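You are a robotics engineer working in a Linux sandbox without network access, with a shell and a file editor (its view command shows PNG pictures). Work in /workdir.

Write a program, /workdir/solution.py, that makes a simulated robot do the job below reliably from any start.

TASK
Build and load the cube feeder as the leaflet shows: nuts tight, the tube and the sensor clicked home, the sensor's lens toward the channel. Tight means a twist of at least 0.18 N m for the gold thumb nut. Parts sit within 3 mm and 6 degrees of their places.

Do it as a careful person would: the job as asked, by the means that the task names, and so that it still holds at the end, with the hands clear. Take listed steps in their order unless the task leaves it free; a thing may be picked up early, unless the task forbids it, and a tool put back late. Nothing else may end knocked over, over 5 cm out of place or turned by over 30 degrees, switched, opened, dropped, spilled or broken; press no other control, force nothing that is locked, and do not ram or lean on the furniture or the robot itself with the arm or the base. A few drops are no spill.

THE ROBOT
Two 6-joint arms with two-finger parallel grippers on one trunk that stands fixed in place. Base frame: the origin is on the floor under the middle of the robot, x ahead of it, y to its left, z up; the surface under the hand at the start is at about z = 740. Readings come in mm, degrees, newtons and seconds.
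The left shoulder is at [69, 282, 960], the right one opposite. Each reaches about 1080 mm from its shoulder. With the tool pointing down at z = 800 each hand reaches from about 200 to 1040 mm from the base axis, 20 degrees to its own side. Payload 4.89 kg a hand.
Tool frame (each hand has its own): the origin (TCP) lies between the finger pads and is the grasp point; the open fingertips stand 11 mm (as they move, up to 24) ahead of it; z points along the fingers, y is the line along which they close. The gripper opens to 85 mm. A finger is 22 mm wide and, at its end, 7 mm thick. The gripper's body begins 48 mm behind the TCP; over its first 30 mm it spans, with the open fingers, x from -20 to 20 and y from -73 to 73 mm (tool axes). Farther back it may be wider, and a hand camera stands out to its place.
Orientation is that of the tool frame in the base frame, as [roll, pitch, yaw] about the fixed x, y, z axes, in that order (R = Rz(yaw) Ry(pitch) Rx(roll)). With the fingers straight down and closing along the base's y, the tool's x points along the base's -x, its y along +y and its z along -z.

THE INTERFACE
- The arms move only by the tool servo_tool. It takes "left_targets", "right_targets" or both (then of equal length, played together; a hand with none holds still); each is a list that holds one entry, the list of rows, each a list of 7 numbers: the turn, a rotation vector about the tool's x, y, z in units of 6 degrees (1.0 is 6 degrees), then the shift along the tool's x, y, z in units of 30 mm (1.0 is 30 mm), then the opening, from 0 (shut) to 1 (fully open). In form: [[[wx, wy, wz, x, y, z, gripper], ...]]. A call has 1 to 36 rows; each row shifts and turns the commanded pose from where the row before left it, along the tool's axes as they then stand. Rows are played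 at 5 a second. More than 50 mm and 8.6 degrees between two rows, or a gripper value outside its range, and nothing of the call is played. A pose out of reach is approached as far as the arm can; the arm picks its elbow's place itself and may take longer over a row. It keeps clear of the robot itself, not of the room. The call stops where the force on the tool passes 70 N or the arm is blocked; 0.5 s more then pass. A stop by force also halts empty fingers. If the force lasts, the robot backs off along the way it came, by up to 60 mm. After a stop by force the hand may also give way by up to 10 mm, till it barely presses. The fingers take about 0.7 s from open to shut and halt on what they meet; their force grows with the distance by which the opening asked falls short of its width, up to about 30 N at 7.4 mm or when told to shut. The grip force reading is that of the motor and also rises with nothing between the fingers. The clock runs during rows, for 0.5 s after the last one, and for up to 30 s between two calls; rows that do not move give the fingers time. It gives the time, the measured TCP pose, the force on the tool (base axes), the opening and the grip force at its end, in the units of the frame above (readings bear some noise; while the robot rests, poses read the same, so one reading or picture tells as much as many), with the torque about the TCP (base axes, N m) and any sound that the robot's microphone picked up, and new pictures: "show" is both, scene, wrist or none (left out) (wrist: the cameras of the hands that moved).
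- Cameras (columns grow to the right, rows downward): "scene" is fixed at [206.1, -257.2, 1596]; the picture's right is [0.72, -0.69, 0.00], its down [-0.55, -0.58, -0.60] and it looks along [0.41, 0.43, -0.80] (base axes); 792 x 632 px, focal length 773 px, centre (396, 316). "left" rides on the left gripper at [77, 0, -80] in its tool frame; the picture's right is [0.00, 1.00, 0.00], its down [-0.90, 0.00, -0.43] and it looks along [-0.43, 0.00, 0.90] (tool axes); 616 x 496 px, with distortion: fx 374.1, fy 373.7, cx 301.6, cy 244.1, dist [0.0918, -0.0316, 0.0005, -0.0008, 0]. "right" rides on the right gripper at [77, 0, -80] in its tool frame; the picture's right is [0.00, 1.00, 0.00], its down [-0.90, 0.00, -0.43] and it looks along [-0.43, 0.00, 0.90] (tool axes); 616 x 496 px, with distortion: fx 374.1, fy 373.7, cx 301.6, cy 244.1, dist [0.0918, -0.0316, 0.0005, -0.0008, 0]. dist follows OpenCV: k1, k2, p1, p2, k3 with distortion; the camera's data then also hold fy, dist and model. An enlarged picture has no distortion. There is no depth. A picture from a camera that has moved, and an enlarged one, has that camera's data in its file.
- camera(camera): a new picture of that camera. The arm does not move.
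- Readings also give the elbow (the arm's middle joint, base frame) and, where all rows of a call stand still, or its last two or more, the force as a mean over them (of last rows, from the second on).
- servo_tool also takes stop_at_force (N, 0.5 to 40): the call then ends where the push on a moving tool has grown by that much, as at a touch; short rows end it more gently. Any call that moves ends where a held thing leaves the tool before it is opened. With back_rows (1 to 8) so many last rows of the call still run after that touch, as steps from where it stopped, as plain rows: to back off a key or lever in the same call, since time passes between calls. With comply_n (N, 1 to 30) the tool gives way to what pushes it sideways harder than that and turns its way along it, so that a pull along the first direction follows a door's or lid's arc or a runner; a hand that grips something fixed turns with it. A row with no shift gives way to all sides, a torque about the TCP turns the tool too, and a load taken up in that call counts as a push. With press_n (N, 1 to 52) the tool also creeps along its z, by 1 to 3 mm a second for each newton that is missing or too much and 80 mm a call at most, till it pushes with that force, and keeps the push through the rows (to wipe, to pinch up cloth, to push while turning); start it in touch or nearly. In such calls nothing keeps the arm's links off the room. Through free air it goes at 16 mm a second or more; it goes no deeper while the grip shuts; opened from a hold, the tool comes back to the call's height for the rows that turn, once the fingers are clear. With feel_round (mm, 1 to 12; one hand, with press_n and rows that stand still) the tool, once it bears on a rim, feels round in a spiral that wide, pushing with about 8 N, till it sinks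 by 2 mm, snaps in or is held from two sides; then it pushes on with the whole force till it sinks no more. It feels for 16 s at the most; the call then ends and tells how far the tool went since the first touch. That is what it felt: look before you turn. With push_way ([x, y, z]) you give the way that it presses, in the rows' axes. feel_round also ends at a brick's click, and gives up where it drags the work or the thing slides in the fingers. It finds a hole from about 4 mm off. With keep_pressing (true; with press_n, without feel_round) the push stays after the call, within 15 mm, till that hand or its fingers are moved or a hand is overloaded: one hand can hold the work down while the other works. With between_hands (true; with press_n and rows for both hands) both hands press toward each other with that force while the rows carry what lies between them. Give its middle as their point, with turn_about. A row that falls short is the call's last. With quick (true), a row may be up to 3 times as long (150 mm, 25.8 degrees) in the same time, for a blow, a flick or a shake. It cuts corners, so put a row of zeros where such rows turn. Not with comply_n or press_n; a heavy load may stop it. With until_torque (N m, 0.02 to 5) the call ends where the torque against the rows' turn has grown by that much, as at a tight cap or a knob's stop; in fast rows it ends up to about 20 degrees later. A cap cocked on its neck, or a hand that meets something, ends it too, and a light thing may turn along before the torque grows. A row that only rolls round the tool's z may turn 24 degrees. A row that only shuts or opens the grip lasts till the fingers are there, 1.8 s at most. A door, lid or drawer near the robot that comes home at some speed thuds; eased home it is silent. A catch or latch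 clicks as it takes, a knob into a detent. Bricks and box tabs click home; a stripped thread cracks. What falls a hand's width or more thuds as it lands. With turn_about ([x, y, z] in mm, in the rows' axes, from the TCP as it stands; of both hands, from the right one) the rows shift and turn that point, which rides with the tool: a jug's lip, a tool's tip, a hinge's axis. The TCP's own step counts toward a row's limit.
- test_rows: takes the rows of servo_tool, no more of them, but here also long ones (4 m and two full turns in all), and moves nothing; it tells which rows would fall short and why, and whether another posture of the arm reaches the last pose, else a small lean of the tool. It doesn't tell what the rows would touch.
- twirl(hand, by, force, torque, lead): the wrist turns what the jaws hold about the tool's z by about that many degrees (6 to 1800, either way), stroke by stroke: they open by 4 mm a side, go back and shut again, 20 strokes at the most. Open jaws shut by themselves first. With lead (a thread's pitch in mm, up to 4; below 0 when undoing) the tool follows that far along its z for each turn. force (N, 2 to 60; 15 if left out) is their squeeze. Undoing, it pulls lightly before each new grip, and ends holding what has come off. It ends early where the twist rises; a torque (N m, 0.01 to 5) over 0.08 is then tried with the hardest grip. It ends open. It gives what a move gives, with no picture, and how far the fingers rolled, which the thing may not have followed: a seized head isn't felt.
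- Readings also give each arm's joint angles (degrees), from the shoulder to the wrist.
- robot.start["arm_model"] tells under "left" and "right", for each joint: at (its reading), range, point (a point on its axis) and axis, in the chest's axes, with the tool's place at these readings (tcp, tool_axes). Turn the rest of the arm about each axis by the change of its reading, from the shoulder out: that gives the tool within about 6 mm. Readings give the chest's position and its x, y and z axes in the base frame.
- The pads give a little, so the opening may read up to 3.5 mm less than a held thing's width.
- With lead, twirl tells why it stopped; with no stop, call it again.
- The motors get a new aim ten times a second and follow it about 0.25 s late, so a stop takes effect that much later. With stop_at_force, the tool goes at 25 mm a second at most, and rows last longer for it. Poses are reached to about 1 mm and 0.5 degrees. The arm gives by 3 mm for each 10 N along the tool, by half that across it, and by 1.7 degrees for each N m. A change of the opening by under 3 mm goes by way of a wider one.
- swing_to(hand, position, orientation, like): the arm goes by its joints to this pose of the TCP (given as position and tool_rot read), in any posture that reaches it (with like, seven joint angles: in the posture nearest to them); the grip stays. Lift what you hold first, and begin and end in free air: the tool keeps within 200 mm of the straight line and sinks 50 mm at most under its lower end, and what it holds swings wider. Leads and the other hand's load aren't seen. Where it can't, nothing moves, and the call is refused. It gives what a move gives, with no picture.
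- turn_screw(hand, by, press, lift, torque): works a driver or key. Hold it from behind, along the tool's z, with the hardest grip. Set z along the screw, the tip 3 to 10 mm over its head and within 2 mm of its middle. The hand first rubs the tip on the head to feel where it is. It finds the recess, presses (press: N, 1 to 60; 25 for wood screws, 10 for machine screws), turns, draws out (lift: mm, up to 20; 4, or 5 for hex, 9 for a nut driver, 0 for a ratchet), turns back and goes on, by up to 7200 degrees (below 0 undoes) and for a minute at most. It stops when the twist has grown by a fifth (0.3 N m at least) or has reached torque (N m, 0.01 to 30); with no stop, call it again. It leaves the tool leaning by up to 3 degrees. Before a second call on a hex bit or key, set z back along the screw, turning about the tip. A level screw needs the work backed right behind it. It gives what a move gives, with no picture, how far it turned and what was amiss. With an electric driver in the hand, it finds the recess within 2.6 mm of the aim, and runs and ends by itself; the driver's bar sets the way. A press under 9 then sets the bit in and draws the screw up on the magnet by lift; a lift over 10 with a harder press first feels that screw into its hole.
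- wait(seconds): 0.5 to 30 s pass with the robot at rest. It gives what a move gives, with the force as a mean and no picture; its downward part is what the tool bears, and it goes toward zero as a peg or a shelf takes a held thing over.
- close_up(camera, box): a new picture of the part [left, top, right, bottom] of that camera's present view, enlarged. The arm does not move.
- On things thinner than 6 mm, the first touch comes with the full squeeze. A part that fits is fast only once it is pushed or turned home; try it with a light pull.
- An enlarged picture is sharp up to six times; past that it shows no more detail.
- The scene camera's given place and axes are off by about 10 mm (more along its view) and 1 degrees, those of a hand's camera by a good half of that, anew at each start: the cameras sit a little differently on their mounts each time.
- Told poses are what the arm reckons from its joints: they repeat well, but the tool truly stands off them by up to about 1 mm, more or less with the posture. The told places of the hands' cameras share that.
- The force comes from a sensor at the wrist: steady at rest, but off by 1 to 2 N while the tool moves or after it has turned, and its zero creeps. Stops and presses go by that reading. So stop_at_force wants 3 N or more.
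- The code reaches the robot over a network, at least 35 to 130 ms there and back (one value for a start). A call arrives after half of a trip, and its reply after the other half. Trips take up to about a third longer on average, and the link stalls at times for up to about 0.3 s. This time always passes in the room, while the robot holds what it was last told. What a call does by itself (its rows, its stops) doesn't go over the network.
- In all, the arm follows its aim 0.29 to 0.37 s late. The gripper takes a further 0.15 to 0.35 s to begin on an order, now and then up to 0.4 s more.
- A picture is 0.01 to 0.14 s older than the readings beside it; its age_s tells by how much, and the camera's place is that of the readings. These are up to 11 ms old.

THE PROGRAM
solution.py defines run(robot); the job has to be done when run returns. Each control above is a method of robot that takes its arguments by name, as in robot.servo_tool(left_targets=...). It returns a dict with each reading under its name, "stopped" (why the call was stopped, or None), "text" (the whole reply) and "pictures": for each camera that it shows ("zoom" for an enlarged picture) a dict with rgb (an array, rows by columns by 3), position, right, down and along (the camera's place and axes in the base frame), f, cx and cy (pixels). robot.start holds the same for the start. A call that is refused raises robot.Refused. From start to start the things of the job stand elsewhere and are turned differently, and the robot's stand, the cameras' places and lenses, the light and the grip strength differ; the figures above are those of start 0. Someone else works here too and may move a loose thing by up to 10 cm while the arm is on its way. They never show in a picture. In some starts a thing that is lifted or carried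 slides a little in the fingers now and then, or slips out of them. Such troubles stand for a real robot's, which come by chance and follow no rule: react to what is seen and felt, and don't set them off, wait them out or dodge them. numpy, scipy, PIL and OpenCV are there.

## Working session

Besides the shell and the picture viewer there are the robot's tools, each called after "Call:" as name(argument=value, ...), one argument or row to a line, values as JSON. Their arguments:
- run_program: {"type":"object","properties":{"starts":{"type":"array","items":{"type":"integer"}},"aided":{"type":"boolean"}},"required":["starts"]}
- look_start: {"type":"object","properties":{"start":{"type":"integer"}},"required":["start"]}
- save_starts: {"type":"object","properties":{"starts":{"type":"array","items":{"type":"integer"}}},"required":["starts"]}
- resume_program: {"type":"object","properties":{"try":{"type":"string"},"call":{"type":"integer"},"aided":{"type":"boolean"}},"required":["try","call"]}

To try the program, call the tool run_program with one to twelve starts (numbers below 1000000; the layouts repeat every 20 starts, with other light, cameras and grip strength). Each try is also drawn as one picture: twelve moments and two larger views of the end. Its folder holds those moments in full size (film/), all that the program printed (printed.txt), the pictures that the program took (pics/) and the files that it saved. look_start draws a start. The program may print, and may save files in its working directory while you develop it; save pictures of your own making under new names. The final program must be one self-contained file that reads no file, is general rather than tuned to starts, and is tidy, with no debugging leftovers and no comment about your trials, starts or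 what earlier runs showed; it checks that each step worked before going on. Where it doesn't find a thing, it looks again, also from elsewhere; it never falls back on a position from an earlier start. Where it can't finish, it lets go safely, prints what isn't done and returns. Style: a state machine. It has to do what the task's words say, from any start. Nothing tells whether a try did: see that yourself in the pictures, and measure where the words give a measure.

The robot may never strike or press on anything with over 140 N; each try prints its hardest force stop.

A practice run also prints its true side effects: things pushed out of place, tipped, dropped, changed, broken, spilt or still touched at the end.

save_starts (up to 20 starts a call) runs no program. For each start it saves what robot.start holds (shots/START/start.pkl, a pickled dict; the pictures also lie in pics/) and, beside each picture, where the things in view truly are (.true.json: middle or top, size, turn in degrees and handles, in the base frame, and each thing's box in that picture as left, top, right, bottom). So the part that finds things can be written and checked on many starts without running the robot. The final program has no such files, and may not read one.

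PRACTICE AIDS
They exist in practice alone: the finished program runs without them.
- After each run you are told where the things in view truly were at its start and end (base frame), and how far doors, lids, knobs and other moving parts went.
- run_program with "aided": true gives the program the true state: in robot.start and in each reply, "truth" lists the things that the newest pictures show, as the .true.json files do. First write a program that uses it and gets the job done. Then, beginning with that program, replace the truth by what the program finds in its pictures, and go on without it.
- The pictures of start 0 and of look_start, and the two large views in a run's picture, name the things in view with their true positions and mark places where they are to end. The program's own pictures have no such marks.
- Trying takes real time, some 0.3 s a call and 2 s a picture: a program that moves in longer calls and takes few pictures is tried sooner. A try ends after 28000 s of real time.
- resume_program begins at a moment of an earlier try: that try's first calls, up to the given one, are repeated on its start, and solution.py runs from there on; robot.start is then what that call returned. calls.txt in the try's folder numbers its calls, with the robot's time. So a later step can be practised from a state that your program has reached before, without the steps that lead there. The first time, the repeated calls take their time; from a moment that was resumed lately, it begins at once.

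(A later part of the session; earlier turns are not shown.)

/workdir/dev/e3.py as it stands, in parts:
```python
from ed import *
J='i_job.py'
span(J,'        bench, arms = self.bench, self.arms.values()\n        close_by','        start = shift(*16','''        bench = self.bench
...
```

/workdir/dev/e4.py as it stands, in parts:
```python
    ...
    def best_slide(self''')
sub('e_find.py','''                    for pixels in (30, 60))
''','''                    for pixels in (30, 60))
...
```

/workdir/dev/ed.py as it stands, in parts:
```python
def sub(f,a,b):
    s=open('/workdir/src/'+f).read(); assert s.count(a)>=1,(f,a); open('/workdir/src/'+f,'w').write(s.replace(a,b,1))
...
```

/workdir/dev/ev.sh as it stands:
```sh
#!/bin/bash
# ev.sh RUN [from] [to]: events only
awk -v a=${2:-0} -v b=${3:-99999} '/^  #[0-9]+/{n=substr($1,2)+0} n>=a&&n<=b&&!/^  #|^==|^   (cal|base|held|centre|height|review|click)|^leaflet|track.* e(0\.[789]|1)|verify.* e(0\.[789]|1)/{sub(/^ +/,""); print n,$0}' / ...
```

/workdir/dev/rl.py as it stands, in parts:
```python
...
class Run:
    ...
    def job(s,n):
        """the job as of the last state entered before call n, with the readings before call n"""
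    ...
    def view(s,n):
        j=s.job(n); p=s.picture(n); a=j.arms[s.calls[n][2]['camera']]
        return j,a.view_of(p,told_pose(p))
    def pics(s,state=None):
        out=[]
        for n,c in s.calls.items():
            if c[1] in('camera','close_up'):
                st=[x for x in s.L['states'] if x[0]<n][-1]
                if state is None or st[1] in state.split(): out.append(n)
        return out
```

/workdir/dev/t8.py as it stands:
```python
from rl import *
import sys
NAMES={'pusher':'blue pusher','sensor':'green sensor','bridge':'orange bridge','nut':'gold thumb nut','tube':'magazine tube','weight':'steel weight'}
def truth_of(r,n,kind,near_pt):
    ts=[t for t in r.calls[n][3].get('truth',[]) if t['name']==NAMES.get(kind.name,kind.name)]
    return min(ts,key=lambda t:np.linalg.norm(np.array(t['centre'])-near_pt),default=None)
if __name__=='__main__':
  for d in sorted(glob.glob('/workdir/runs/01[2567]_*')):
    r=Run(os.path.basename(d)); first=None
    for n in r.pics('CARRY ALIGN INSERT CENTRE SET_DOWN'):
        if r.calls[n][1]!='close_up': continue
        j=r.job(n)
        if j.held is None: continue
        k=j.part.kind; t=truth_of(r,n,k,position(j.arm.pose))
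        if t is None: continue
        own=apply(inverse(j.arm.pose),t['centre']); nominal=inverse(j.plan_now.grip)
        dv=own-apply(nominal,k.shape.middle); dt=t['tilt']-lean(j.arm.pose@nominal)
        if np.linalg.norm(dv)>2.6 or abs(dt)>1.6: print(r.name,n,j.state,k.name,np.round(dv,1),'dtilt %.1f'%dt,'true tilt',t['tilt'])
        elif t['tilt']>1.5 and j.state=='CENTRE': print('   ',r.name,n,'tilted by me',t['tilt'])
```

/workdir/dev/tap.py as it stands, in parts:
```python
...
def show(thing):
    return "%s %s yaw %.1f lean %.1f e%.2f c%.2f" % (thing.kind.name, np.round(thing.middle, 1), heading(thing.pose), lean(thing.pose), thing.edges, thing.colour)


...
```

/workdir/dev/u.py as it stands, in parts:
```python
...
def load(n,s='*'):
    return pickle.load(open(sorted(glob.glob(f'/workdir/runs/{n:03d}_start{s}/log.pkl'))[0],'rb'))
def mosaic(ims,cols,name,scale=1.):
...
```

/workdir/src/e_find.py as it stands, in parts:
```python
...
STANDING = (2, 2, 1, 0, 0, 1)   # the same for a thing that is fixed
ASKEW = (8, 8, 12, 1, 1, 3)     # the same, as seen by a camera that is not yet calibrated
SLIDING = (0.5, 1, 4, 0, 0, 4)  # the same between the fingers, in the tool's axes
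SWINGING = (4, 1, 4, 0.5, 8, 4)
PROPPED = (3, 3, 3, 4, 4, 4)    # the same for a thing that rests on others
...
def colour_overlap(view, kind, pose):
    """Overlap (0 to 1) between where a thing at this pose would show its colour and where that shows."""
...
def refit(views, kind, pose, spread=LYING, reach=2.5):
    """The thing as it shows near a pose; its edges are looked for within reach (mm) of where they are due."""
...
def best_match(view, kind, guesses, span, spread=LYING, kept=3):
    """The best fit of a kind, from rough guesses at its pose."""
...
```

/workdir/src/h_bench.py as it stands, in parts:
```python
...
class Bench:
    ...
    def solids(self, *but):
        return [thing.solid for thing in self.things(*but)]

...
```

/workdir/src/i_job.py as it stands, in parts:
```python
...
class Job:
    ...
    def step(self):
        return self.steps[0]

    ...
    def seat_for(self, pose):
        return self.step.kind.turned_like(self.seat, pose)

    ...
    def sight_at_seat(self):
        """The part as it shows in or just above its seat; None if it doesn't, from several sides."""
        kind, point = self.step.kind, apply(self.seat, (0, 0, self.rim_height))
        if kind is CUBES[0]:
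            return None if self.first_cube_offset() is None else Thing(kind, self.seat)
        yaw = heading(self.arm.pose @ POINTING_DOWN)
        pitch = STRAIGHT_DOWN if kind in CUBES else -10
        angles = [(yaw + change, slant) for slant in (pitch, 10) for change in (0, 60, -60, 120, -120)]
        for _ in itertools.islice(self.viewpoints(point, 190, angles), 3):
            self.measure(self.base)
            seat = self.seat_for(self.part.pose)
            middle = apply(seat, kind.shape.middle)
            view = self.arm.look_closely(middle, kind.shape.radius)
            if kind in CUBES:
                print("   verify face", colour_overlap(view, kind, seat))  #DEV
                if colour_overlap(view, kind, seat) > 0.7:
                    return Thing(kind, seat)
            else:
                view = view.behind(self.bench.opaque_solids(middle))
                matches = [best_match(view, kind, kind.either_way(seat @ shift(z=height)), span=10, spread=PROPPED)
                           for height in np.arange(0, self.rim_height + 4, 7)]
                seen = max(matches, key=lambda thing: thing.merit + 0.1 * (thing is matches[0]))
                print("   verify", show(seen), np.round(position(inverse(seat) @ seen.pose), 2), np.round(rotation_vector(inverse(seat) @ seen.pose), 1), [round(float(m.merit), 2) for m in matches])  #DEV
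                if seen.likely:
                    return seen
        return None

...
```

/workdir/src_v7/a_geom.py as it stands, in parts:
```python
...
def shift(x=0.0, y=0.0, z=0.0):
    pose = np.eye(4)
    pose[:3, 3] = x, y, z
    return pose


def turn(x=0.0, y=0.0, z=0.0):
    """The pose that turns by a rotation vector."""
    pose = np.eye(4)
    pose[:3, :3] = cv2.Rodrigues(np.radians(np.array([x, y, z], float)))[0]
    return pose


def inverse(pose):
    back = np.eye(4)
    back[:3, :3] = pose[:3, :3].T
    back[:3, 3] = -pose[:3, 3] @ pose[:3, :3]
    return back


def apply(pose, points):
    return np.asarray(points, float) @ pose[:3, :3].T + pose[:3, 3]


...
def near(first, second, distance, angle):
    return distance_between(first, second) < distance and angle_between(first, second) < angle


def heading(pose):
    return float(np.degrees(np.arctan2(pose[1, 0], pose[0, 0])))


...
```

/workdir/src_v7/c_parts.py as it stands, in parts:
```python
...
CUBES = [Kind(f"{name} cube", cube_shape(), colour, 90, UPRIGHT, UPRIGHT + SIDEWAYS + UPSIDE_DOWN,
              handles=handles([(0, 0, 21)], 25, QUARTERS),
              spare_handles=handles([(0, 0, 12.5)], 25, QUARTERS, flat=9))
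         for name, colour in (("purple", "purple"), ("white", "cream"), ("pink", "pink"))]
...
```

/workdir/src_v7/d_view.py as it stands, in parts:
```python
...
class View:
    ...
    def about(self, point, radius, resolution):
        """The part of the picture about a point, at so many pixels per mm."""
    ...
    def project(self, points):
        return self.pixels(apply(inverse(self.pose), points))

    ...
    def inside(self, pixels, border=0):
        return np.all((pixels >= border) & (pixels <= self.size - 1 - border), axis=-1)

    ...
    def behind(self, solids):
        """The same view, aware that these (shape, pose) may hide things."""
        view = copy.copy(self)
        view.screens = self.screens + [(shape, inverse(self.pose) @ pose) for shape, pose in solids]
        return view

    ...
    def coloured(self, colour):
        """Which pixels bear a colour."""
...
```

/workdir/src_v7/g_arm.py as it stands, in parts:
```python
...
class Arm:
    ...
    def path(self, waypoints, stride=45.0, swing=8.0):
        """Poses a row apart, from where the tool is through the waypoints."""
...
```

Call:
run_program(
  starts=[139,143,144,145,146,147,148,149,150,151,152,153],
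  aided=true,
)

```text
start 139: the program ran to its end; ended at 910 s after 340 calls; force stops 0; side effects: none; picture: runs/041_start139/film.png
truly, at the start (base frame, mm): blue pusher middle [502.0, 305.0, 765.0], turned 151.0 degrees; orange bridge middle [879.0, 303.0, 751.0], turned 95.0 degrees; purple cube middle [540.0, 60.0, 752.0], turned -84.0 degrees; white cube middle [652.0, -234.0, 752.0], turned 67.0 degrees; pink cube middle [645.0, -52.0, 752.0], turned -104.0 degrees; steel weight middle [751.0, -17.0, 762.0], turned -52.0 degrees; gold thumb nut middle [760.0, 98.0, 747.0], turned -155.0 degrees; gold thumb nut middle [746.0, -302.0, 747.0], turned 17.0 degrees; magazine tube middle [506.0, -189.0, 771.0], turned -89.0 degrees; green sensor middle [519.0, 232.0, 762.0], turned -23.0 degrees; sensor stand middle [615.0, 455.0, 748.0], turned -90.0 degrees; feeder leaflet middle [891.0, -29.0, 873.0], turned -91.0 degrees; scrap tray middle [665.0, 650.0, 751.0], turned -93.0 degrees
truly, at the end (base frame, mm): blue pusher middle [646.0, 160.0, 783.0], turned -90.0 degrees; orange bridge middle [645.0, 110.0, 796.0], turned 90.0 degrees; purple cube middle [644.0, 110.0, 770.0], turned -93.0 degrees; white cube middle [645.0, 111.0, 795.0], turned 90.0 degrees; pink cube middle [645.0, 111.0, 820.0], turned -91.0 degrees; steel weight middle [645.0, 110.0, 855.0], turned 0.0 degrees; gold thumb nut middle [589.0, 110.0, 800.0], turned 158.0 degrees; gold thumb nut middle [701.0, 110.0, 800.0], turned 24.0 degrees; magazine tube middle [645.0, 110.0, 824.0], turned -90.0 degrees; green sensor middle [693.0, 35.0, 772.0], turned -90.0 degrees; sensor stand middle [615.0, 455.0, 748.0], turned -90.0 degrees; scrap tray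 middle [665.0, 650.0, 751.0], turned -93.0 degrees; black thumb nut middle [525.0, 795.0, 747.0], turned 90.0 degrees
done 10 real 1115 s {'servo_tool': 428, 'camera': 82, 'close_up': 121, 'twirl': 427}
NUDGE_CUBE: the first cube is off its place, and c x2

start 143: the program ran to its end; ended at 1014 s after 362 calls; force stops 0; side effects: none; picture: runs/041_start143/film.png
truly, at the start (base frame, mm): blue pusher middle [807.0, 298.0, 765.0], turned 46.0 degrees; orange bridge middle [680.0, 338.0, 751.0], turned -56.0 degrees; purple cube middle [820.0, -14.0, 752.0], turned 63.0 degrees; white cube middle [818.0, 201.0, 752.0], turned 153.0 degrees; pink cube middle [947.0, -284.0, 752.0], turned -56.0 degrees; steel weight middle [839.0, 52.0, 762.0], turned 147.0 degrees; gold thumb nut middle [695.0, -202.0, 747.0], turned -52.0 degrees; gold thumb nut middle [889.0, -175.0, 747.0], turned 57.0 degrees; magazine tube middle [536.0, 68.0, 771.0], turned 173.0 degrees; green sensor middle [518.0, 133.0, 762.0], turned -141.0 degrees; sensor stand middle [665.0, 455.0, 748.0], turned -90.0 degrees
truly, at the end (base frame, mm): blue pusher middle [695.0, 160.0, 783.0], turned -90.0 degrees; orange bridge middle [695.0, 110.0, 796.0], turned -90.0 degrees; purple cube middle [695.0, 110.0, 770.0], turned 94.0 degrees; white cube middle [694.0, 109.0, 795.0], turned 179.0 degrees; pink cube middle [696.0, 109.0, 820.0], turned -91.0 degrees; steel weight middle [696.0, 109.0, 855.0], turned 179.0 degrees; gold thumb nut middle [639.0, 110.0, 800.0], turned -46.0 degrees; gold thumb nut middle [751.0, 110.0, 800.0], turned 63.0 degrees; magazine tube middle [695.0, 110.0, 824.0], turned 90.0 degrees; green sensor middle [743.0, 35.0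, 772.0], turned -90.0 degrees; sensor stand middle [665.0, 455.0, 748.0], turned -90.0 degrees; scrap tray middle [715.0, 650.0, 751.0], turned -93.0 degrees
done 10 real 1121 s {'servo_tool': 429, 'camera': 74, 'close_up': 112, 'twirl': 386}
GRASP: the tube is no longer where it was x1

start 144: the program ran to its end; ended at 1023 s after 399 calls; force stops 0; side effects: none; picture: runs/041_start144/film.png
truly, at the start (base frame, mm): blue pusher middle [864.0, 208.0, 765.0], turned 4.0 degrees; orange bridge middle [553.0, 93.0, 751.0], turned -13.0 degrees; purple cube middle [802.0, -292.0, 752.0], turned -106.0 degrees; white cube middle [888.0, 73.0, 752.0], turned -29.0 degrees; pink cube middle [523.0, -180.0, 752.0], turned 174.0 degrees; steel weight middle [546.0, -122.0, 762.0], turned -46.0 degrees; gold thumb nut middle [781.0, -101.0, 747.0], turned -80.0 degrees; gold thumb nut middle [883.0, -186.0, 747.0], turned -110.0 degrees; magazine tube middle [609.0, -79.0, 771.0], turned -130.0 degrees; green sensor middle [862.0, 3.0, 762.0], turned -164.0 degrees; sensor stand middle [715.0, 405.0, 748.0], turned -90.0 degrees
truly, at the end (base frame, mm): blue pusher middle [745.0, 110.0, 783.0], turned -90.0 degrees; orange bridge middle [745.0, 60.0, 796.0], turned -90.0 degrees; purple cube middle [746.0, 61.0, 770.0], turned -91.0 degrees; white cube middle [746.0, 59.0, 795.0], turned 0.0 degrees; pink cube middle [745.0, 61.0, 820.0], turned -90.0 degrees; steel weight middle [746.0, 60.0, 855.0], turned 1.0 degrees; gold thumb nut middle [689.0, 60.0, 800.0], turned -107.0 degrees; gold thumb nut middle [801.0, 60.0, 800.0], turned 173.0 degrees; magazine tube middle [745.0, 60.0, 824.0], turned -90.0 degrees; green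 sensor middle [793.0, -15.0, 772.0], turned -90.0 degrees; sensor stand middle [715.0, 405.0, 748.0], turned -90.0 degrees; black thumb nut middle [625.0, 745.0, 747.0], turned 90.0 degrees; scrap tray middle [765.0, 600.0, 751.0], turned -93.0 degrees
done 10 real 1207 s {'servo_tool': 512, 'camera': 87, 'close_up': 131, 'twirl': 406}
GRASP: the fingers are empty x1; CARRY: the fingers are empty x1

start 145: the program ran to its end; ended at 997 s after 370 calls; force stops 0; side effects: none; picture: runs/041_start145/film.png
truly, at the start (base frame, mm): blue pusher middle [865.0, 153.0, 765.0], turned 82.0 degrees; orange bridge middle [639.0, 224.0, 751.0], turned -40.0 degrees; purple cube middle [886.0, 21.0, 752.0], turned 101.0 degrees; white cube middle [827.0, -168.0, 752.0], turned -163.0 degrees; pink cube middle [693.0, -58.0, 752.0], turned -125.0 degrees; steel weight middle [617.0, 49.0, 762.0], turned 40.0 degrees; gold thumb nut middle [843.0, 69.0, 747.0], turned 174.0 degrees; gold thumb nut middle [743.0, -257.0, 747.0], turned 140.0 degrees; magazine tube middle [761.0, -84.0, 771.0], turned -97.0 degrees; green sensor middle [572.0, 371.0, 762.0], turned -66.0 degrees; sensor stand middle [715.0, 455.0, 748.0], turned -90.0 degrees
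truly, at the end (base frame, mm): orange bridge middle [744.0, 110.0, 796.0], turned -90.0 degrees; purple cube middle [746.0, 109.0, 770.0], turned 89.0 degrees; white cube middle [746.0, 109.0, 795.0], turned -180.0 degrees; pink cube middle [744.0, 110.0, 820.0], turned -89.0 degrees; steel weight middle [745.0, 109.0, 855.0], turned 90.0 degrees; gold thumb nut middle [689.0, 110.0, 800.0], turned 110.0 degrees; gold thumb nut middle [801.0, 110.0, 800.0], turned -155.0 degrees; magazine tube middle [744.0, 110.0, 824.0], turned -90.0 degrees; sensor stand middle [715.0, 455.0, 748.0], turned -90.0 degrees
done 10 real 1161 s {'servo_tool': 470, 'camera': 78, 'close_up': 128, 'twirl': 419}
CARRY: the fingers are empty x1; VERIFY: the sensor is not home x1; GRASP: the fingers are empty x1

start 146: the program ran to its end; ended at 1036 s after 389 calls; force stops 0; side effects: none; picture: runs/041_start146/film.png
truly, at the start (base frame, mm): blue pusher middle [663.0, 315.0, 765.0], turned 89.0 degrees; orange bridge middle [470.0, 183.0, 751.0], turned 5.0 degrees; purple cube middle [678.0, -273.0, 752.0], turned 153.0 degrees; white cube middle [616.0, -262.0, 752.0], turned 78.0 degrees; pink cube middle [764.0, -61.0, 752.0], turned 178.0 degrees; steel weight middle [792.0, 87.0, 762.0], turned 12.0 degrees; gold thumb nut middle [548.0, 55.0, 747.0], turned -64.0 degrees; gold thumb nut middle [588.0, -167.0, 747.0], turned -109.0 degrees; magazine tube middle [716.0, -154.0, 771.0], turned 38.0 degrees; green sensor middle [609.0, 275.0, 762.0], turned 125.0 degrees; sensor stand middle [615.0, 405.0, 748.0], turned -90.0 degrees; feeder leaflet middle [926.0, 94.0, 873.0], turned -91.0 degrees
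truly, at the end (base frame, mm): orange bridge middle [645.0, 60.0, 796.0], turned -90.0 degrees; purple cube middle [645.0, 59.0, 770.0], turned -178.0 degrees; white cube middle [646.0, 60.0, 795.0], turned 89.0 degrees; pink cube middle [644.0, 61.0, 820.0], turned 179.0 degrees; steel weight middle [645.0, 60.0, 855.0], turned 0.0 degrees; gold thumb nut middle [589.0, 60.0, 800.0], turned -130.0 degrees; gold thumb nut middle [701.0, 60.0, 800.0], turned -109.0 degrees; magazine tube middle [645.0, 60.0, 824.0], turned 0.0 degrees; sensor stand middle [615.0, 405.0, 748.0], turned -90.0 degrees; scrap tray middle [665.0, 600.0, 751.0], turned -93.0 degrees; black thumb nut middle [525.0, 745.0, 747.0], turned 90.0 degrees
done 12 real 1128 s {'servo_tool': 471, 'camera': 88, 'close_up': 136, 'twirl': 371}

start 147: the program ran to its end; ended at 1129 s after 425 calls; force stops 0; side effects: none; picture: runs/041_start147/film.png
truly, at the start (base frame, mm): blue pusher middle [737.0, 223.0, 765.0], turned 74.0 degrees; orange bridge middle [541.0, 162.0, 751.0], turned -81.0 degrees; purple cube middle [511.0, 1.0, 752.0], turned 67.0 degrees; white cube middle [838.0, 16.0, 752.0], turned -50.0 degrees; pink cube middle [814.0, -80.0, 752.0], turned -74.0 degrees; steel weight middle [732.0, -156.0, 762.0], turned -2.0 degrees; gold thumb nut middle [794.0, -127.0, 747.0], turned -86.0 degrees; gold thumb nut middle [491.0, -295.0, 747.0], turned -48.0 degrees; magazine tube middle [486.0, -216.0, 771.0], turned -114.0 degrees; green sensor middle [801.0, 148.0, 762.0], turned 107.0 degrees; sensor stand middle [665.0, 355.0, 748.0], turned -90.0 degrees; feeder leaflet middle [974.0, 10.0, 873.0], turned -90.0 degrees
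truly, at the end (base frame, mm): blue pusher middle [695.0, 59.0, 783.0], turned -90.0 degrees; orange bridge middle [694.0, 10.0, 796.0], turned -90.0 degrees; purple cube middle [694.0, 11.0, 770.0], turned 90.0 degrees; white cube middle [695.0, 10.0, 795.0], turned -4.0 degrees; pink cube middle [695.0, 11.0, 820.0], turned -89.0 degrees; steel weight middle [695.0, 11.0, 855.0], turned 1.0 degrees; gold thumb nut middle [639.0, 10.0, 800.0], turned 161.0 degrees; gold thumb nut middle [751.0, 10.0, 800.0], turned -5.0 degrees; magazine tube middle [694.0, 10.0, 824.0], turned -90.0 degrees; green sensor middle [743.0, -65.0, 772.0], turned -90.0 degrees; sensor stand middle [665.0, 355.0, 748.0], turned -90.0 degrees; black thumb nut middle [575.0, 695.0, 747.0], turned 90.0 degrees; scrap tray middle [715.0, 550.0, 751.0], turned -93.0 degrees
done 10 real 1258 s {'servo_tool': 488, 'camera': 88, 'close_up': 148, 'twirl': 414}
DRAG: the white cube can't be got at x3

start 148: the program ran to its end; ended at 929 s after 334 calls; force stops 0; side effects: none; picture: runs/041_start148/film.png
truly, at the start (base frame, mm): blue pusher middle [649.0, 339.0, 765.0], turned 116.0 degrees; orange bridge middle [812.0, 396.0, 751.0], turned -178.0 degrees; purple cube middle [656.0, -291.0, 752.0], turned -72.0 degrees; white cube middle [861.0, 208.0, 752.0], turned -47.0 degrees; pink cube middle [491.0, -97.0, 752.0], turned 98.0 degrees; steel weight middle [700.0, -37.0, 762.0], turned 63.0 degrees; gold thumb nut middle [676.0, -94.0, 747.0], turned 52.0 degrees; gold thumb nut middle [591.0, -98.0, 747.0], turned -180.0 degrees; magazine tube middle [734.0, -158.0, 771.0], turned -145.0 degrees; green sensor middle [851.0, 289.0, 762.0], turned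 -11.0 degrees; sensor stand middle [715.0, 455.0, 748.0], turned -90.0 degrees
truly, at the end (base frame, mm): blue pusher middle [745.0, 160.0, 783.0], turned -90.0 degrees; orange bridge middle [745.0, 111.0, 796.0], turned 90.0 degrees; purple cube middle [746.0, 111.0, 770.0], turned -89.0 degrees; white cube middle [745.0, 112.0, 795.0], turned -90.0 degrees; pink cube middle [745.0, 112.0, 820.0], turned -178.0 degrees; steel weight middle [746.0, 112.0, 855.0], turned 90.0 degrees; gold thumb nut middle [689.0, 110.0, 800.0], turned 22.0 degrees; gold thumb nut middle [801.0, 110.0, 800.0], turned 178.0 degrees; magazine tube middle [745.0, 111.0, 824.0], turned 180.0 degrees; green sensor middle [793.0, 35.0, 772.0], turned -90.0 degrees; sensor stand middle [715.0, 455.0, 748.0], turned -90.0 degrees
done 10 real 1049 s {'servo_tool': 404, 'camera': 79, 'close_up': 115, 'twirl': 391}

start 149: the program ran to its end; ended at 931 s after 330 calls; force stops 0; side effects: none; picture: runs/041_start149/film.png
truly, at the start (base frame, mm): blue pusher middle [663.0, 299.0, 765.0], turned -5.0 degrees; orange bridge middle [855.0, 403.0, 751.0], turned -155.0 degrees; purple cube middle [814.0, -152.0, 752.0], turned 92.0 degrees; white cube middle [529.0, 0.0, 752.0], turned -6.0 degrees; pink cube middle [806.0, -28.0, 752.0], turned 36.0 degrees; steel weight middle [549.0, -149.0, 762.0], turned -93.0 degrees; gold thumb nut middle [706.0, -279.0, 747.0], turned -51.0 degrees; gold thumb nut middle [895.0, -281.0, 747.0], turned -113.0 degrees; magazine tube middle [639.0, -111.0, 771.0], turned 85.0 degrees; green sensor middle [486.0, 109.0, 762.0], turned -139.0 degrees; sensor stand middle [665.0, 405.0, 748.0], turned -90.0 degrees
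truly, at the end (base frame, mm): blue pusher middle [695.0, 109.0, 783.0], turned -90.0 degrees; orange bridge middle [696.0, 60.0, 796.0], turned 90.0 degrees; purple cube middle [696.0, 61.0, 770.0], turned 89.0 degrees; white cube middle [695.0, 60.0, 795.0], turned -1.0 degrees; pink cube middle [695.0, 61.0, 820.0], turned -1.0 degrees; steel weight middle [696.0, 59.0, 855.0], turned -90.0 degrees; gold thumb nut middle [639.0, 60.0, 800.0], turned -47.0 degrees; gold thumb nut middle [751.0, 60.0, 800.0], turned -104.0 degrees; magazine tube middle [696.0, 60.0, 824.0], turned 90.0 degrees; green sensor middle [743.0, -15.0, 772.0], turned -90.0 degrees; sensor stand middle [665.0, 405.0, 748.0], turned -90.0 degrees; scrap tray middle [715.0, 600.0, 751.0], turned -93.0 degrees; black thumb nut middle [575.0, 745.0, 747.0], turned 90.0 degrees
done 10 real 1054 s {'servo_tool': 400, 'camera': 75, 'close_up': 117, 'twirl': 408}

start 150: the program ran to its end; ended at 951 s after 352 calls; force stops 0; side effects: none; picture: runs/041_start150/film.png
truly, at the start (base frame, mm): blue pusher middle [560.0, 123.0, 765.0], turned 142.0 degrees; orange bridge middle [763.0, 281.0, 751.0], turned 43.0 degrees; purple cube middle [835.0, -44.0, 752.0], turned -25.0 degrees; white cube middle [786.0, -114.0, 752.0], turned 102.0 degrees; pink cube middle [875.0, 90.0, 752.0], turned 30.0 degrees; steel weight middle [835.0, -121.0, 762.0], turned -123.0 degrees; gold thumb nut middle [624.0, -63.0, 747.0], turned 53.0 degrees; gold thumb nut middle [552.0, 25.0, 747.0], turned 79.0 degrees; magazine tube middle [767.0, -216.0, 771.0], turned -176.0 degrees; green sensor middle [542.0, 209.0, 762.0], turned 55.0 degrees; sensor stand middle [715.0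, 405.0, 748.0], turned -90.0 degrees
truly, at the end (base frame, mm): blue pusher middle [745.0, 110.0, 783.0], turned -90.0 degrees; orange bridge middle [745.0, 60.0, 796.0], turned 90.0 degrees; purple cube middle [744.0, 60.0, 770.0], turned -2.0 degrees; white cube middle [744.0, 61.0, 795.0], turned 90.0 degrees; pink cube middle [746.0, 60.0, 820.0], turned -2.0 degrees; steel weight middle [745.0, 61.0, 855.0], turned -90.0 degrees; gold thumb nut middle [689.0, 60.0, 800.0], turned 7.0 degrees; gold thumb nut middle [801.0, 60.0, 800.0], turned 55.0 degrees; magazine tube middle [745.0, 60.0, 824.0], turned 180.0 degrees; green sensor middle [793.0, -15.0, 772.0], turned -90.0 degrees; sensor stand middle [715.0, 405.0, 748.0], turned -90.0 degrees; scrap tray middle [765.0, 600.0, 751.0], turned -93.0 degrees
done 10 real 1156 s {'servo_tool': 443, 'camera': 86, 'close_up': 123, 'twirl': 435}

start 151: the program ran to its end; ended at 903 s after 330 calls; force stops 0; side effects: none; picture: runs/041_start151/film.png
truly, at the start (base frame, mm): blue pusher middle [525.0, 295.0, 765.0], turned -23.0 degrees; orange bridge middle [723.0, 331.0, 751.0], turned -41.0 degrees; purple cube middle [477.0, 72.0, 752.0], turned 48.0 degrees; white cube middle [549.0, 32.0, 752.0], turned 156.0 degrees; pink cube middle [688.0, -270.0, 752.0], turned -68.0 degrees; steel weight middle [763.0, 0.0, 762.0], turned 45.0 degrees; gold thumb nut middle [716.0, -135.0, 747.0], turned -15.0 degrees; gold thumb nut middle [762.0, 150.0, 747.0], turned 171.0 degrees; magazine tube middle [520.0, -229.0, 771.0], turned 14.0 degrees; green sensor middle [523.0, 135.0, 762.0], turned -11.0 degrees; sensor stand middle [615.0, 405.0, 748.0], turned -90.0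 degrees
truly, at the end (base frame, mm): blue pusher middle [645.0, 110.0, 783.0], turned -90.0 degrees; orange bridge middle [645.0, 60.0, 796.0], turned -90.0 degrees; purple cube middle [644.0, 59.0, 770.0], turned 90.0 degrees; white cube middle [644.0, 60.0, 795.0], turned -177.0 degrees; pink cube middle [645.0, 61.0, 820.0], turned -89.0 degrees; steel weight middle [645.0, 60.0, 855.0], turned 90.0 degrees; gold thumb nut middle [701.0, 60.0, 800.0], turned -13.0 degrees; gold thumb nut middle [589.0, 60.0, 800.0], turned 110.0 degrees; magazine tube middle [645.0, 60.0, 824.0], turned 0.0 degrees; green sensor middle [693.0, -15.0, 772.0], turned -90.0 degrees; sensor stand middle [615.0, 405.0, 748.0], turned -90.0 degrees; scrap tray middle [665.0, 600.0, 751.0], turned -93.0 degrees; black thumb nut middle [525.0, 745.0, 747.0], turned 90.0 degrees
done 10 real 1027 s {'servo_tool': 384, 'camera': 73, 'close_up': 109, 'twirl': 403}

start 152: the program ran to its end; ended at 947 s after 342 calls; force stops 0; side effects: none; picture: runs/041_start152/film.png
truly, at the start (base frame, mm): blue pusher middle [510.0, 319.0, 765.0], turned 131.0 degrees; orange bridge middle [524.0, 176.0, 751.0], turned 50.0 degrees; purple cube middle [818.0, 35.0, 752.0], turned -49.0 degrees; white cube middle [582.0, -241.0, 752.0], turned 35.0 degrees; pink cube middle [597.0, -161.0, 752.0], turned 144.0 degrees; steel weight middle [553.0, -9.0, 762.0], turned 169.0 degrees; gold thumb nut middle [738.0, -251.0, 747.0], turned 77.0 degrees; gold thumb nut middle [658.0, -142.0, 747.0], turned 32.0 degrees; magazine tube middle [739.0, -363.0, 771.0], turned -88.0 degrees; green sensor middle [623.0, 260.0, 762.0], turned -169.0 degrees; sensor stand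 middle [665.0, 355.0, 748.0], turned -90.0 degrees
truly, at the end (base frame, mm): blue pusher middle [694.0, 60.0, 783.0], turned -91.0 degrees; orange bridge middle [695.0, 10.0, 796.0], turned 90.0 degrees; purple cube middle [695.0, 10.0, 770.0], turned -93.0 degrees; white cube middle [695.0, 10.0, 795.0], turned -1.0 degrees; pink cube middle [695.0, 10.0, 820.0], turned -179.0 degrees; steel weight middle [696.0, 10.0, 855.0], turned -180.0 degrees; gold thumb nut middle [751.0, 10.0, 800.0], turned 83.0 degrees; gold thumb nut middle [639.0, 10.0, 800.0], turned 35.0 degrees; magazine tube middle [695.0, 10.0, 824.0], turned -90.0 degrees; green sensor middle [743.0, -65.0, 772.0], turned -90.0 degrees; sensor stand middle [665.0, 355.0, 748.0], turned -90.0 degrees; black thumb nut middle [575.0, 695.0, 747.0], turned 90.0 degrees; scrap tray middle [715.0, 550.0, 751.0], turned -93.0 degrees
done 10 real 1039 s {'servo_tool': 407, 'camera': 74, 'close_up': 118, 'twirl': 379}

start 153: the program ran to its end; ended at 953 s after 368 calls; force stops 0; side effects: none; picture: runs/041_start153/film.png
truly, at the start (base frame, mm): blue pusher middle [527.0, 433.0, 765.0], turned -121.0 degrees; orange bridge middle [824.0, 451.0, 751.0], turned -177.0 degrees; purple cube middle [627.0, 114.0, 752.0], turned -142.0 degrees; white cube middle [595.0, 212.0, 752.0], turned -168.0 degrees; pink cube middle [526.0, 83.0, 752.0], turned 53.0 degrees; steel weight middle [636.0, -109.0, 762.0], turned 13.0 degrees; gold thumb nut middle [752.0, -281.0, 747.0], turned -44.0 degrees; gold thumb nut middle [793.0, -69.0, 747.0], turned -124.0 degrees; magazine tube middle [733.0, -223.0, 771.0], turned -68.0 degrees; green sensor middle [634.0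, 494.0, 762.0], turned -120.0 degrees; sensor stand middle [715.0, 505.0, 748.0], turned -90.0 degrees
truly, at the end (base frame, mm): blue pusher middle [745.0, 210.0, 783.0], turned -90.0 degrees; orange bridge middle [746.0, 160.0, 796.0], turned 90.0 degrees; purple cube middle [744.0, 160.0, 770.0], turned -180.0 degrees; white cube middle [746.0, 160.0, 795.0], turned 180.0 degrees; pink cube middle [745.0, 160.0, 820.0], turned 90.0 degrees; steel weight middle [746.0, 160.0, 855.0], turned 1.0 degrees; gold thumb nut middle [801.0, 160.0, 800.0], turned 55.0 degrees; gold thumb nut middle [689.0, 160.0, 800.0], turned -128.0 degrees; magazine tube middle [746.0, 160.0, 824.0], turned 0.0 degrees; green sensor middle [793.0, 85.0, 772.0], turned -90.0 degrees; sensor stand middle [715.0, 505.0, 748.0], turned -90.0 degrees
done 10 real 1082 s {'servo_tool': 424, 'camera': 76, 'close_up': 121, 'twirl': 388}
GRASP: the tube is no longer where it was x1
```

```bash
cd /workdir/dev; ./ev.sh 041_start147 | grep -v "^[0-9]* seen \(pu\|se\|br\|nu\|tu\|pi\|we\)" | tail -48; echo; ./ev.sh 041_start145 70 150 | tail -22
```

```text
246 done: purple cube in the tube
252 foot -0.59
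252 plan left pitch 0 leans 0 0 flaw 0.0 w 25 o 49 to 0 
275 verify face 0.68
278 verify face 0.67
281 verify face 0.69
281 VERIFY: the white cube is not at its seat
284 seen white cube [818 -50 752] y71 L0.0 e0.14 c0.29 0.87
287 seen white cube [811 -59 752] y1.1 L0.0 e0.05 c0.32 0.75
287 seen white cube [644 343 752] y1.7 L0.0 e0.24 c0.03 0.75
287 seen white cube [813 -60 752] y77 L0.0 e0.14 c0.35 0.75
292 seen white cube [815 -59 752] y78 L0.0 e0.12 c0.20 0.75
301 clue [696 9.2 796] 3
301 located white cube [694 8.8 795] y-3.8 L1.3 e0.81 c0.37 -0.27 783
301 DRAG: the white cube can't be got at
304 verify face 0.69
307 verify face 0.69
310 verify face 0.63
310 VERIFY: the white cube is not at its seat
313 seen white cube [818 -50 752] y71 L0.0 e0.16 c0.27 0.75
316 seen white cube [813 -62 752] y78 L0.0 e0.32 c0.33 0.75
316 seen white cube [644 342 752] y2.3 L0.0 e0.24 c0.04 0.75
320 seen white cube [814 -63 752] y78 L0.0 e0.25 c0.21 0.75
329 clue [697 9. 798] 3
329 located white cube [694 8.8 794] y86 L1.5 e0.82 c0.36 -0.11 782
329 DRAG: the white cube can't be got at
332 verify face 0.68
335 verify face 0.68
338 verify face 0.63
338 VERIFY: the white cube is not at its seat
341 seen white cube [817 -50 752] y71 L0.0 e0.13 c0.27 0.75
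344 seen white cube [813 -62 752] y78 L0.0 e0.30 c0.35 0.75
344 seen white cube [644 343 752] y1.8 L0.0 e0.24 c0.04 0.75
348 seen white cube [815 -58 752] y77 L0.0 e0.11 c0.19 0.75
357 clue [696 9.2 797] 3
357 located white cube [694 8.8 795] y86 L0.9 e0.89 c0.37 -0.11 782
357 DRAG: the white cube can't be got at
360 verify face 0.66
363 verify face 0.70
363 done: white cube in the tube
369 foot -0.99
369 plan right pitch 0 leans 0 0 flaw 0.0 w 25 o 49 to 0 
391 verify face 0.92
391 done: pink cube in the tube
397 foot -1.19
397 plan right pitch 0 leans 0 0 flaw 0.0 w 16 o 40 to 0 
416 done: weight on the cubes
422 foot -0.99

76 done: pusher in the channel
79 plan left pitch 0 leans 0 0 flaw 0.0 w 22 o 46 to 0 
91 CARRY: the fingers are empty
94 VERIFY: the sensor is not home
94 plan left pitch 0 leans 0 0 flaw 0.0 w 22 o 46 to 0 [0. 0. 0.]
108 done: sensor clicked into its socket
111 plan left pitch 0 leans 0 0 flaw 0.0 w 44 o 68 to 0 
130 done: bridge on the studs
133 plan left pitch 0 leans 0 0 flaw 0.0 w 26 o 42 to 0 
```

```bash
cd /workdir/dev; ls ../runs/040_start139/pics/*.png | sort -V | awk -F/ '{n=$NF+0; if(n>130&&n<215) printf "%s ",$NF}'
```

```text
133_zoom.png 137_left.png 138_zoom.png 142_left.png 144_zoom.png 147_left.png 148_zoom.png 151_left.png 154_zoom.png 156_zoom.png 159_left.png 160_zoom.png 169_left.png 172_zoom.png 174_zoom.png 177_left.png 178_zoom.png 181_left.png 183_zoom.png 186_left.png 187_zoom.png 189_left.png 190_zoom.png 193_zoom.png 196_zoom.png 199_zoom.png 200_left.png 206_left.png 207_zoom.png 209_left.png 210_zoom.png 212_left.png 213_zoom.png 
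```

```bash
cd /workdir/dev; cat > t57.py <<'E'
from t8 import *
import multiprocessing as mp
def one(name):
    out=[]
    try: r=Run(name); ps=[n for n in r.pics('VERIFY') if r.calls[n][1]=='close_up']
    except Exception as e: return out
    for n in ps:
        try:
            j=r.job(n); k=j.step.kind
            if k not in CUBES[1:]: continue
            j,v=r.view(n); _,w=r.view(n-1)
        except Exception as e: continue
        f=j.base; s=refit([w.behind(j.bench.solids(f)).behind([j.part.solid])],f.kind,f.pose,STANDING)
        if s.edges>0.4: f.pose=s.pose
        seat=j.seat_for(j.part.pose)
        t=[apply(inverse(seat),t['centre'])-(0,0,12.5) for m in (n,n-1) for t in r.calls[m][3].get('truth',[]) if t['name']==k.name]
        top=apply(seat,(0,0,25)); small=v.about(top,30,3.6)
        face=apply(seat,[(x,y,25) for x in range(-9,10) for y in range(-9,10)]); px=np.rint(v.project(face)).astype(int); px=px[v.inside(px)]
        share=v.coloured(k.colour)[px[:,1],px[:,0]].mean()
        hsv=[np.median(c[px[:,1],px[:,0]]) for c in v.tones]
        im=np.clip(small.rgb,0,255).astype(np.uint8).copy(); cs,_=cv2.findContours(small.coloured(k.colour).astype(np.uint8),cv2.RETR_LIST,cv2.CHAIN_APPROX_NONE); cv2.drawContours(im,cs,-1,(0,255,0),1)
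        out.append(dict(name=name,n=n,kind=k.name,t=t[0] if t else None,ov=colour_overlap(v,k,seat),share=share,hsv=np.round(hsv,2),edges=refit([v],k,seat,STANDING).edges,im=im))
    return out
if __name__=='__main__':
    names=[os.path.basename(d) for d in sorted(glob.glob('/workdir/runs/0[34]*_*')+glob.glob('/workdir/runs/02[4-8]_*'))]
    with mp.Pool(os.cpu_count()) as p: R=sum(p.map(one,names),[])
    pickle.dump(R,open('/tmp/faces.pkl','wb')); print(len(R))
E
python t57.py; cat > t58.py <<'E'
from t8 import *
R=pickle.load(open('/tmp/faces.pkl','rb'))
pos=[r for r in R if r['t'] is None or np.linalg.norm(r['t'])<5]; neg=[r for r in R if not(r['t'] is None or np.linalg.norm(r['t'])<5)]
def line(r): return f"{r['name']} {r['n']} {r['kind'][:5]} ov{r['ov']:.2f} sh{r['share']:.2f} e{r['edges']:.2f} {r['hsv']} {None if r['t'] is None else np.round(r['t'])}"
seen=set(); P=[]
for r in sorted(pos,key=lambda r:r['ov']):
    if (r['name'],r['kind']) not in seen: seen.add((r['name'],r['kind'])); P.append(r)
N=sorted(neg,key=lambda r:-r['ov'])
print(len(pos),len(neg))
for r in P[:12]: print('pos',line(r))
for r in sorted(pos,key=lambda r:r['share'])[:4]: print('pos',line(r))
for r in N[:12]: print('neg',line(r))
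H=np.array([r['hsv'] for r in pos if r['kind'][0]=='w']); print(H.min(0),H.max(0))
ims=[]
for r in P[:12]+N[:6]:
    im=r['im'].copy(); cv2.putText(im,f"{r['name'][9:]} {r['n']} {r['ov']:.2f}",(3,14),0,.5,(0,0,255),1); ims.append(im)
mosaic(ims,6,'a',1)
E
python t58.py
```

```text
210
147 63
pos 041_start147 340 white ov0.64 sh1.00 e0.48 [37.04  0.09  1.17] [ 1. -1. -0.]
pos 028_start54 898 white ov0.68 sh1.00 e1.00 [39.21  0.07  1.18] [2. 1. 0.]
pos 041_start151 269 white ov0.72 sh1.00 e0.52 [33.35  0.1   1.32] [-0. -0.  0.]
pos 032_start102 331 white ov0.72 sh1.00 e1.00 [33.86  0.08  1.08] None
pos 037_start69 634 white ov0.74 sh1.00 e1.00 [35.34  0.08  0.93] [-1. -1. -0.]
pos 025_start35 714 white ov0.75 sh1.00 e1.00 [32.97  0.09  1.21] [-1. -1.  0.]
pos 036_start102 300 white ov0.76 sh1.00 e1.00 [33.97  0.08  1.05] None
pos 028_start58 587 white ov0.77 sh1.00 e1.00 [37.66  0.08  0.94] [ 1. -1.  0.]
pos 032_start113 371 white ov0.77 sh1.00 e1.00 [33.21  0.09  1.07] None
pos 028_start53 719 white ov0.77 sh1.00 e0.88 [35.5   0.08  1.1 ] [ 0. -0.  1.]
pos 032_start110 273 white ov0.77 sh1.00 e1.00 [33.89  0.08  1.35] None
pos 037_start67 593 white ov0.78 sh1.00 e0.50 [37.05  0.08  1.1 ] [-1. -0.  0.]
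pos 024_start39 274 white ov0.95 sh0.99 e1.00 [25.75  0.08  1.35] [ 0. -1.  0.]
pos 024_start20 350 white ov0.90 sh1.00 e1.00 [33.73  0.08  1.04] [0. 0. 2.]
pos 024_start20 383 pink  ov0.86 sh1.00 e1.00 [340.89   0.43   1.1 ] [-0.  2.  2.]
pos 024_start21 279 white ov0.90 sh1.00 e0.56 [30.96  0.09  1.07] [ 0.  1. -0.]
neg 037_start62 763 white ov0.66 sh0.88 e0.85 [21.69  0.15  0.58] [ -1.  -2. -24.]
neg 037_start62 766 white ov0.64 sh0.79 e0.77 [20.6   0.19  0.56] [ -0.  -2. -24.]
neg 037_start62 770 white ov0.29 sh0.47 e0.52 [20.93  0.18  0.45] [ -0.  -2. -24.]
neg 028_start53 747 pink  ov0.01 sh0.00 e0.35 [35.81  0.08  1.36] [-120.  141.  -67.]
neg 028_start53 744 pink  ov0.00 sh0.00 e0.44 [35.37  0.08  1.16] [-120.  141.  -67.]
neg 028_start53 741 pink  ov0.00 sh0.00 e0.31 [35.56  0.08  1.1 ] [-120.  141.  -67.]
neg 025_start20 591 white ov0.00 sh0.00 e0.50 [285.     0.2    0.32] [ 63. -42. -33.]
neg 025_start20 594 white ov0.00 sh0.00 e0.54 [286.05   0.18   0.39] [ 63. -42. -33.]
neg 025_start20 597 white ov0.00 sh0.00 e0.54 [286.17   0.2    0.41] [ 63. -42. -33.]
neg 025_start35 634 white ov0.00 sh0.00 e0.50 [298.6    0.17   0.42] [-21. 241. -43.]
neg 025_start35 637 white ov0.00 sh0.00 e0.58 [294.54   0.18   0.45] [-22. 241. -43.]
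neg 025_start35 640 white ov0.00 sh0.00 e0.56 [296.3    0.19   0.39] [-21. 241. -43.]
[25.75  0.07  0.92] [39.21  0.1   1.5 ]
```

View /workdir/pics/a.png

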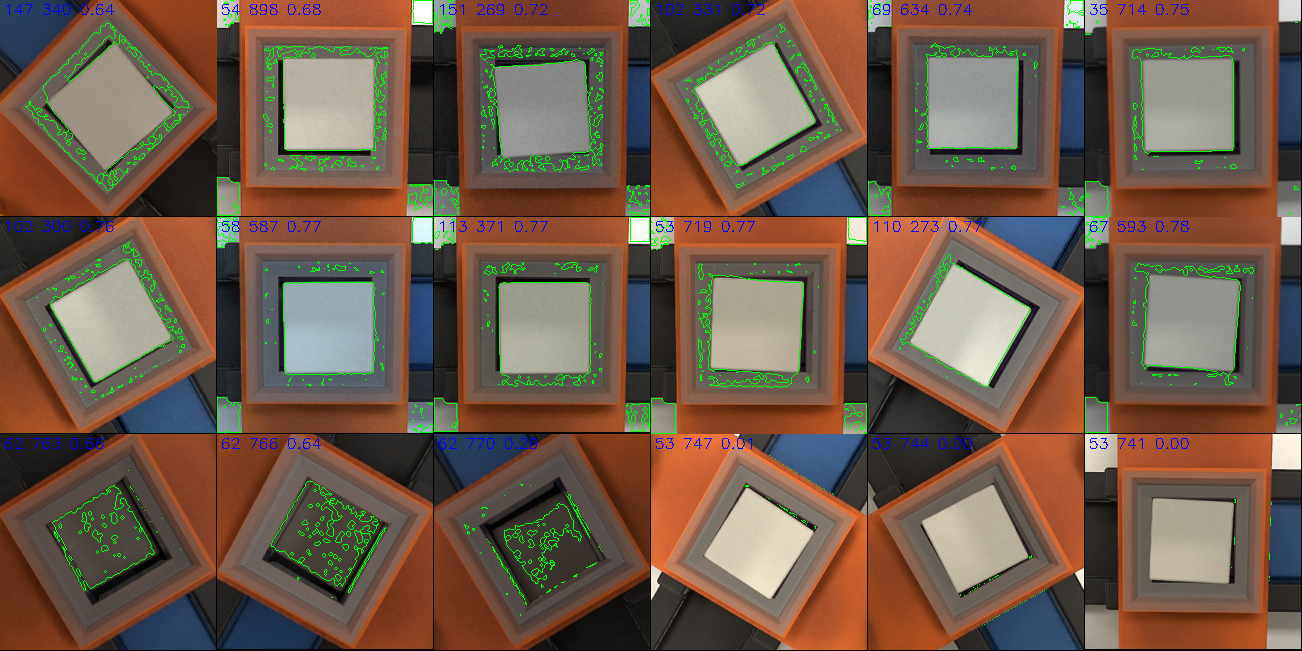

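```bash
cd /workdir/dev; python - <<'E'
s=open('t57.py').read()
s=s.replace("edges=refit([v],k,seat,STANDING).edges,im=im))","edges=0,im=im,fits=[(lambda s:(s.edges,s.colour,heading(inverse(seat)@s.pose)))(best_match(v,k,[seat@shift(z=dz)@turn(z=a) for a in (-4,0,4)],span=2,spread=(2,2,3,0,0,3))) for dz in (0,-15,-30)]))")
open('t57.py','w').write(s)
E
python t57.py; cat > t58.py <<'E'
from t8 import *
R=pickle.load(open('/tmp/faces.pkl','rb'))
pos=[r for r in R if r['t'] is None or np.linalg.norm(r['t'])<5]; neg=[r for r in R if not(r['t'] is None or np.linalg.norm(r['t'])<5)]
F=np.array([r['fits'] for r in pos]); G=np.array([r['fits'] for r in neg])
for i,n in enumerate(('at seat','15 high','30 high')):
    print(n,'edges',np.round(np.percentile(F[:,i,0],[0,2,5,10,50,90,98,100]),2),'colour',np.round(np.percentile(F[:,i,1],[0,2,10,50,90,100]),2))
print('neg',np.round(G[np.argsort(-G[:,0,1])[:6],0,:2],2).tolist())
print('yaw',np.round(np.percentile(np.abs(F[:,0,2]),[50,90,98,100]),1))
for r in sorted(pos,key=lambda r:r['fits'][0][0])[:5]: print(r['name'],r['n'],r['kind'],np.round(r['fits'][0],2))
E
python t58.py
```

```text
210
at seat edges [0.88 0.96 0.98 1.   1.   1.   1.   1.  ] colour [0.67 0.71 0.8  0.93 0.97 0.99]
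15 high edges [0.48 0.5  0.5  0.5  0.5  0.5  0.5  0.54] colour [0.59 0.63 0.72 0.83 0.85 0.9 ]
30 high edges [0.48 0.5  0.5  0.5  0.5  0.5  0.52 0.52] colour [0.53 0.57 0.67 0.74 0.76 0.8 ]
neg [[0.94, 0.66], [0.96, 0.62], [0.62, 0.29], [0.48, 0.01], [0.48, 0.01], [0.96, 0.0]]
yaw [0.7 3.7 3.9 5.6]
032_start118 306 pink cube [ 0.88  0.98 -1.91]
025_start35 757 pink cube [0.92 0.93 0.44]
024_start32 298 pink cube [ 0.96  0.96 -1.21]
036_start127 305 pink cube [0.96 0.94 0.39]
041_start150 312 pink cube [ 0.96  0.97 -1.88]
```

```bash
cd /workdir/dev; python - <<'E'
from ed import *
sub('i_job.py','''                print("   verify face", colour_overlap(view, kind, seat))  #DEV
                if colour_overlap(view, kind, seat) > 0.7:
''','''                seen = best_match(view, kind, [seat @ turn(z=twist) for twist in (-4, 0, 4)], span=2, spread=ENCLOSED)
                print("   verify face", show(seen))  #DEV
                if seen.colour > 0.45 and (seen.edges > 0.7 or near(self.part.pose, seat, 3, 8)):
''')
sub('e_find.py','''ASKEW = (8, 8, 12, 1, 1, 3)     # the same, as seen by a camera that is not yet calibrated
''','''ASKEW = (8, 8, 12, 1, 1, 3)     # the same, as seen by a camera that is not yet calibrated
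ENCLOSED = (2, 2, 3, 0, 0, 3)   # the same for a cube in the tube
''')
from u import *
ims=[]
for n in '137_left 142_left 144_zoom 147_left 151_left 156_zoom 159_left 169_left 174_zoom 177_left 181_left 186_left'.split():
    im=np.array(Image.open(f'/workdir/runs/040_start139/pics/{n}.png'))[...,:3].copy(); cv2.putText(im,n,(3,30),0,1,(255,255,0),2); ims.append(im)
mosaic(ims,4,'a',0.55)
E
```

```text
(no output)
```

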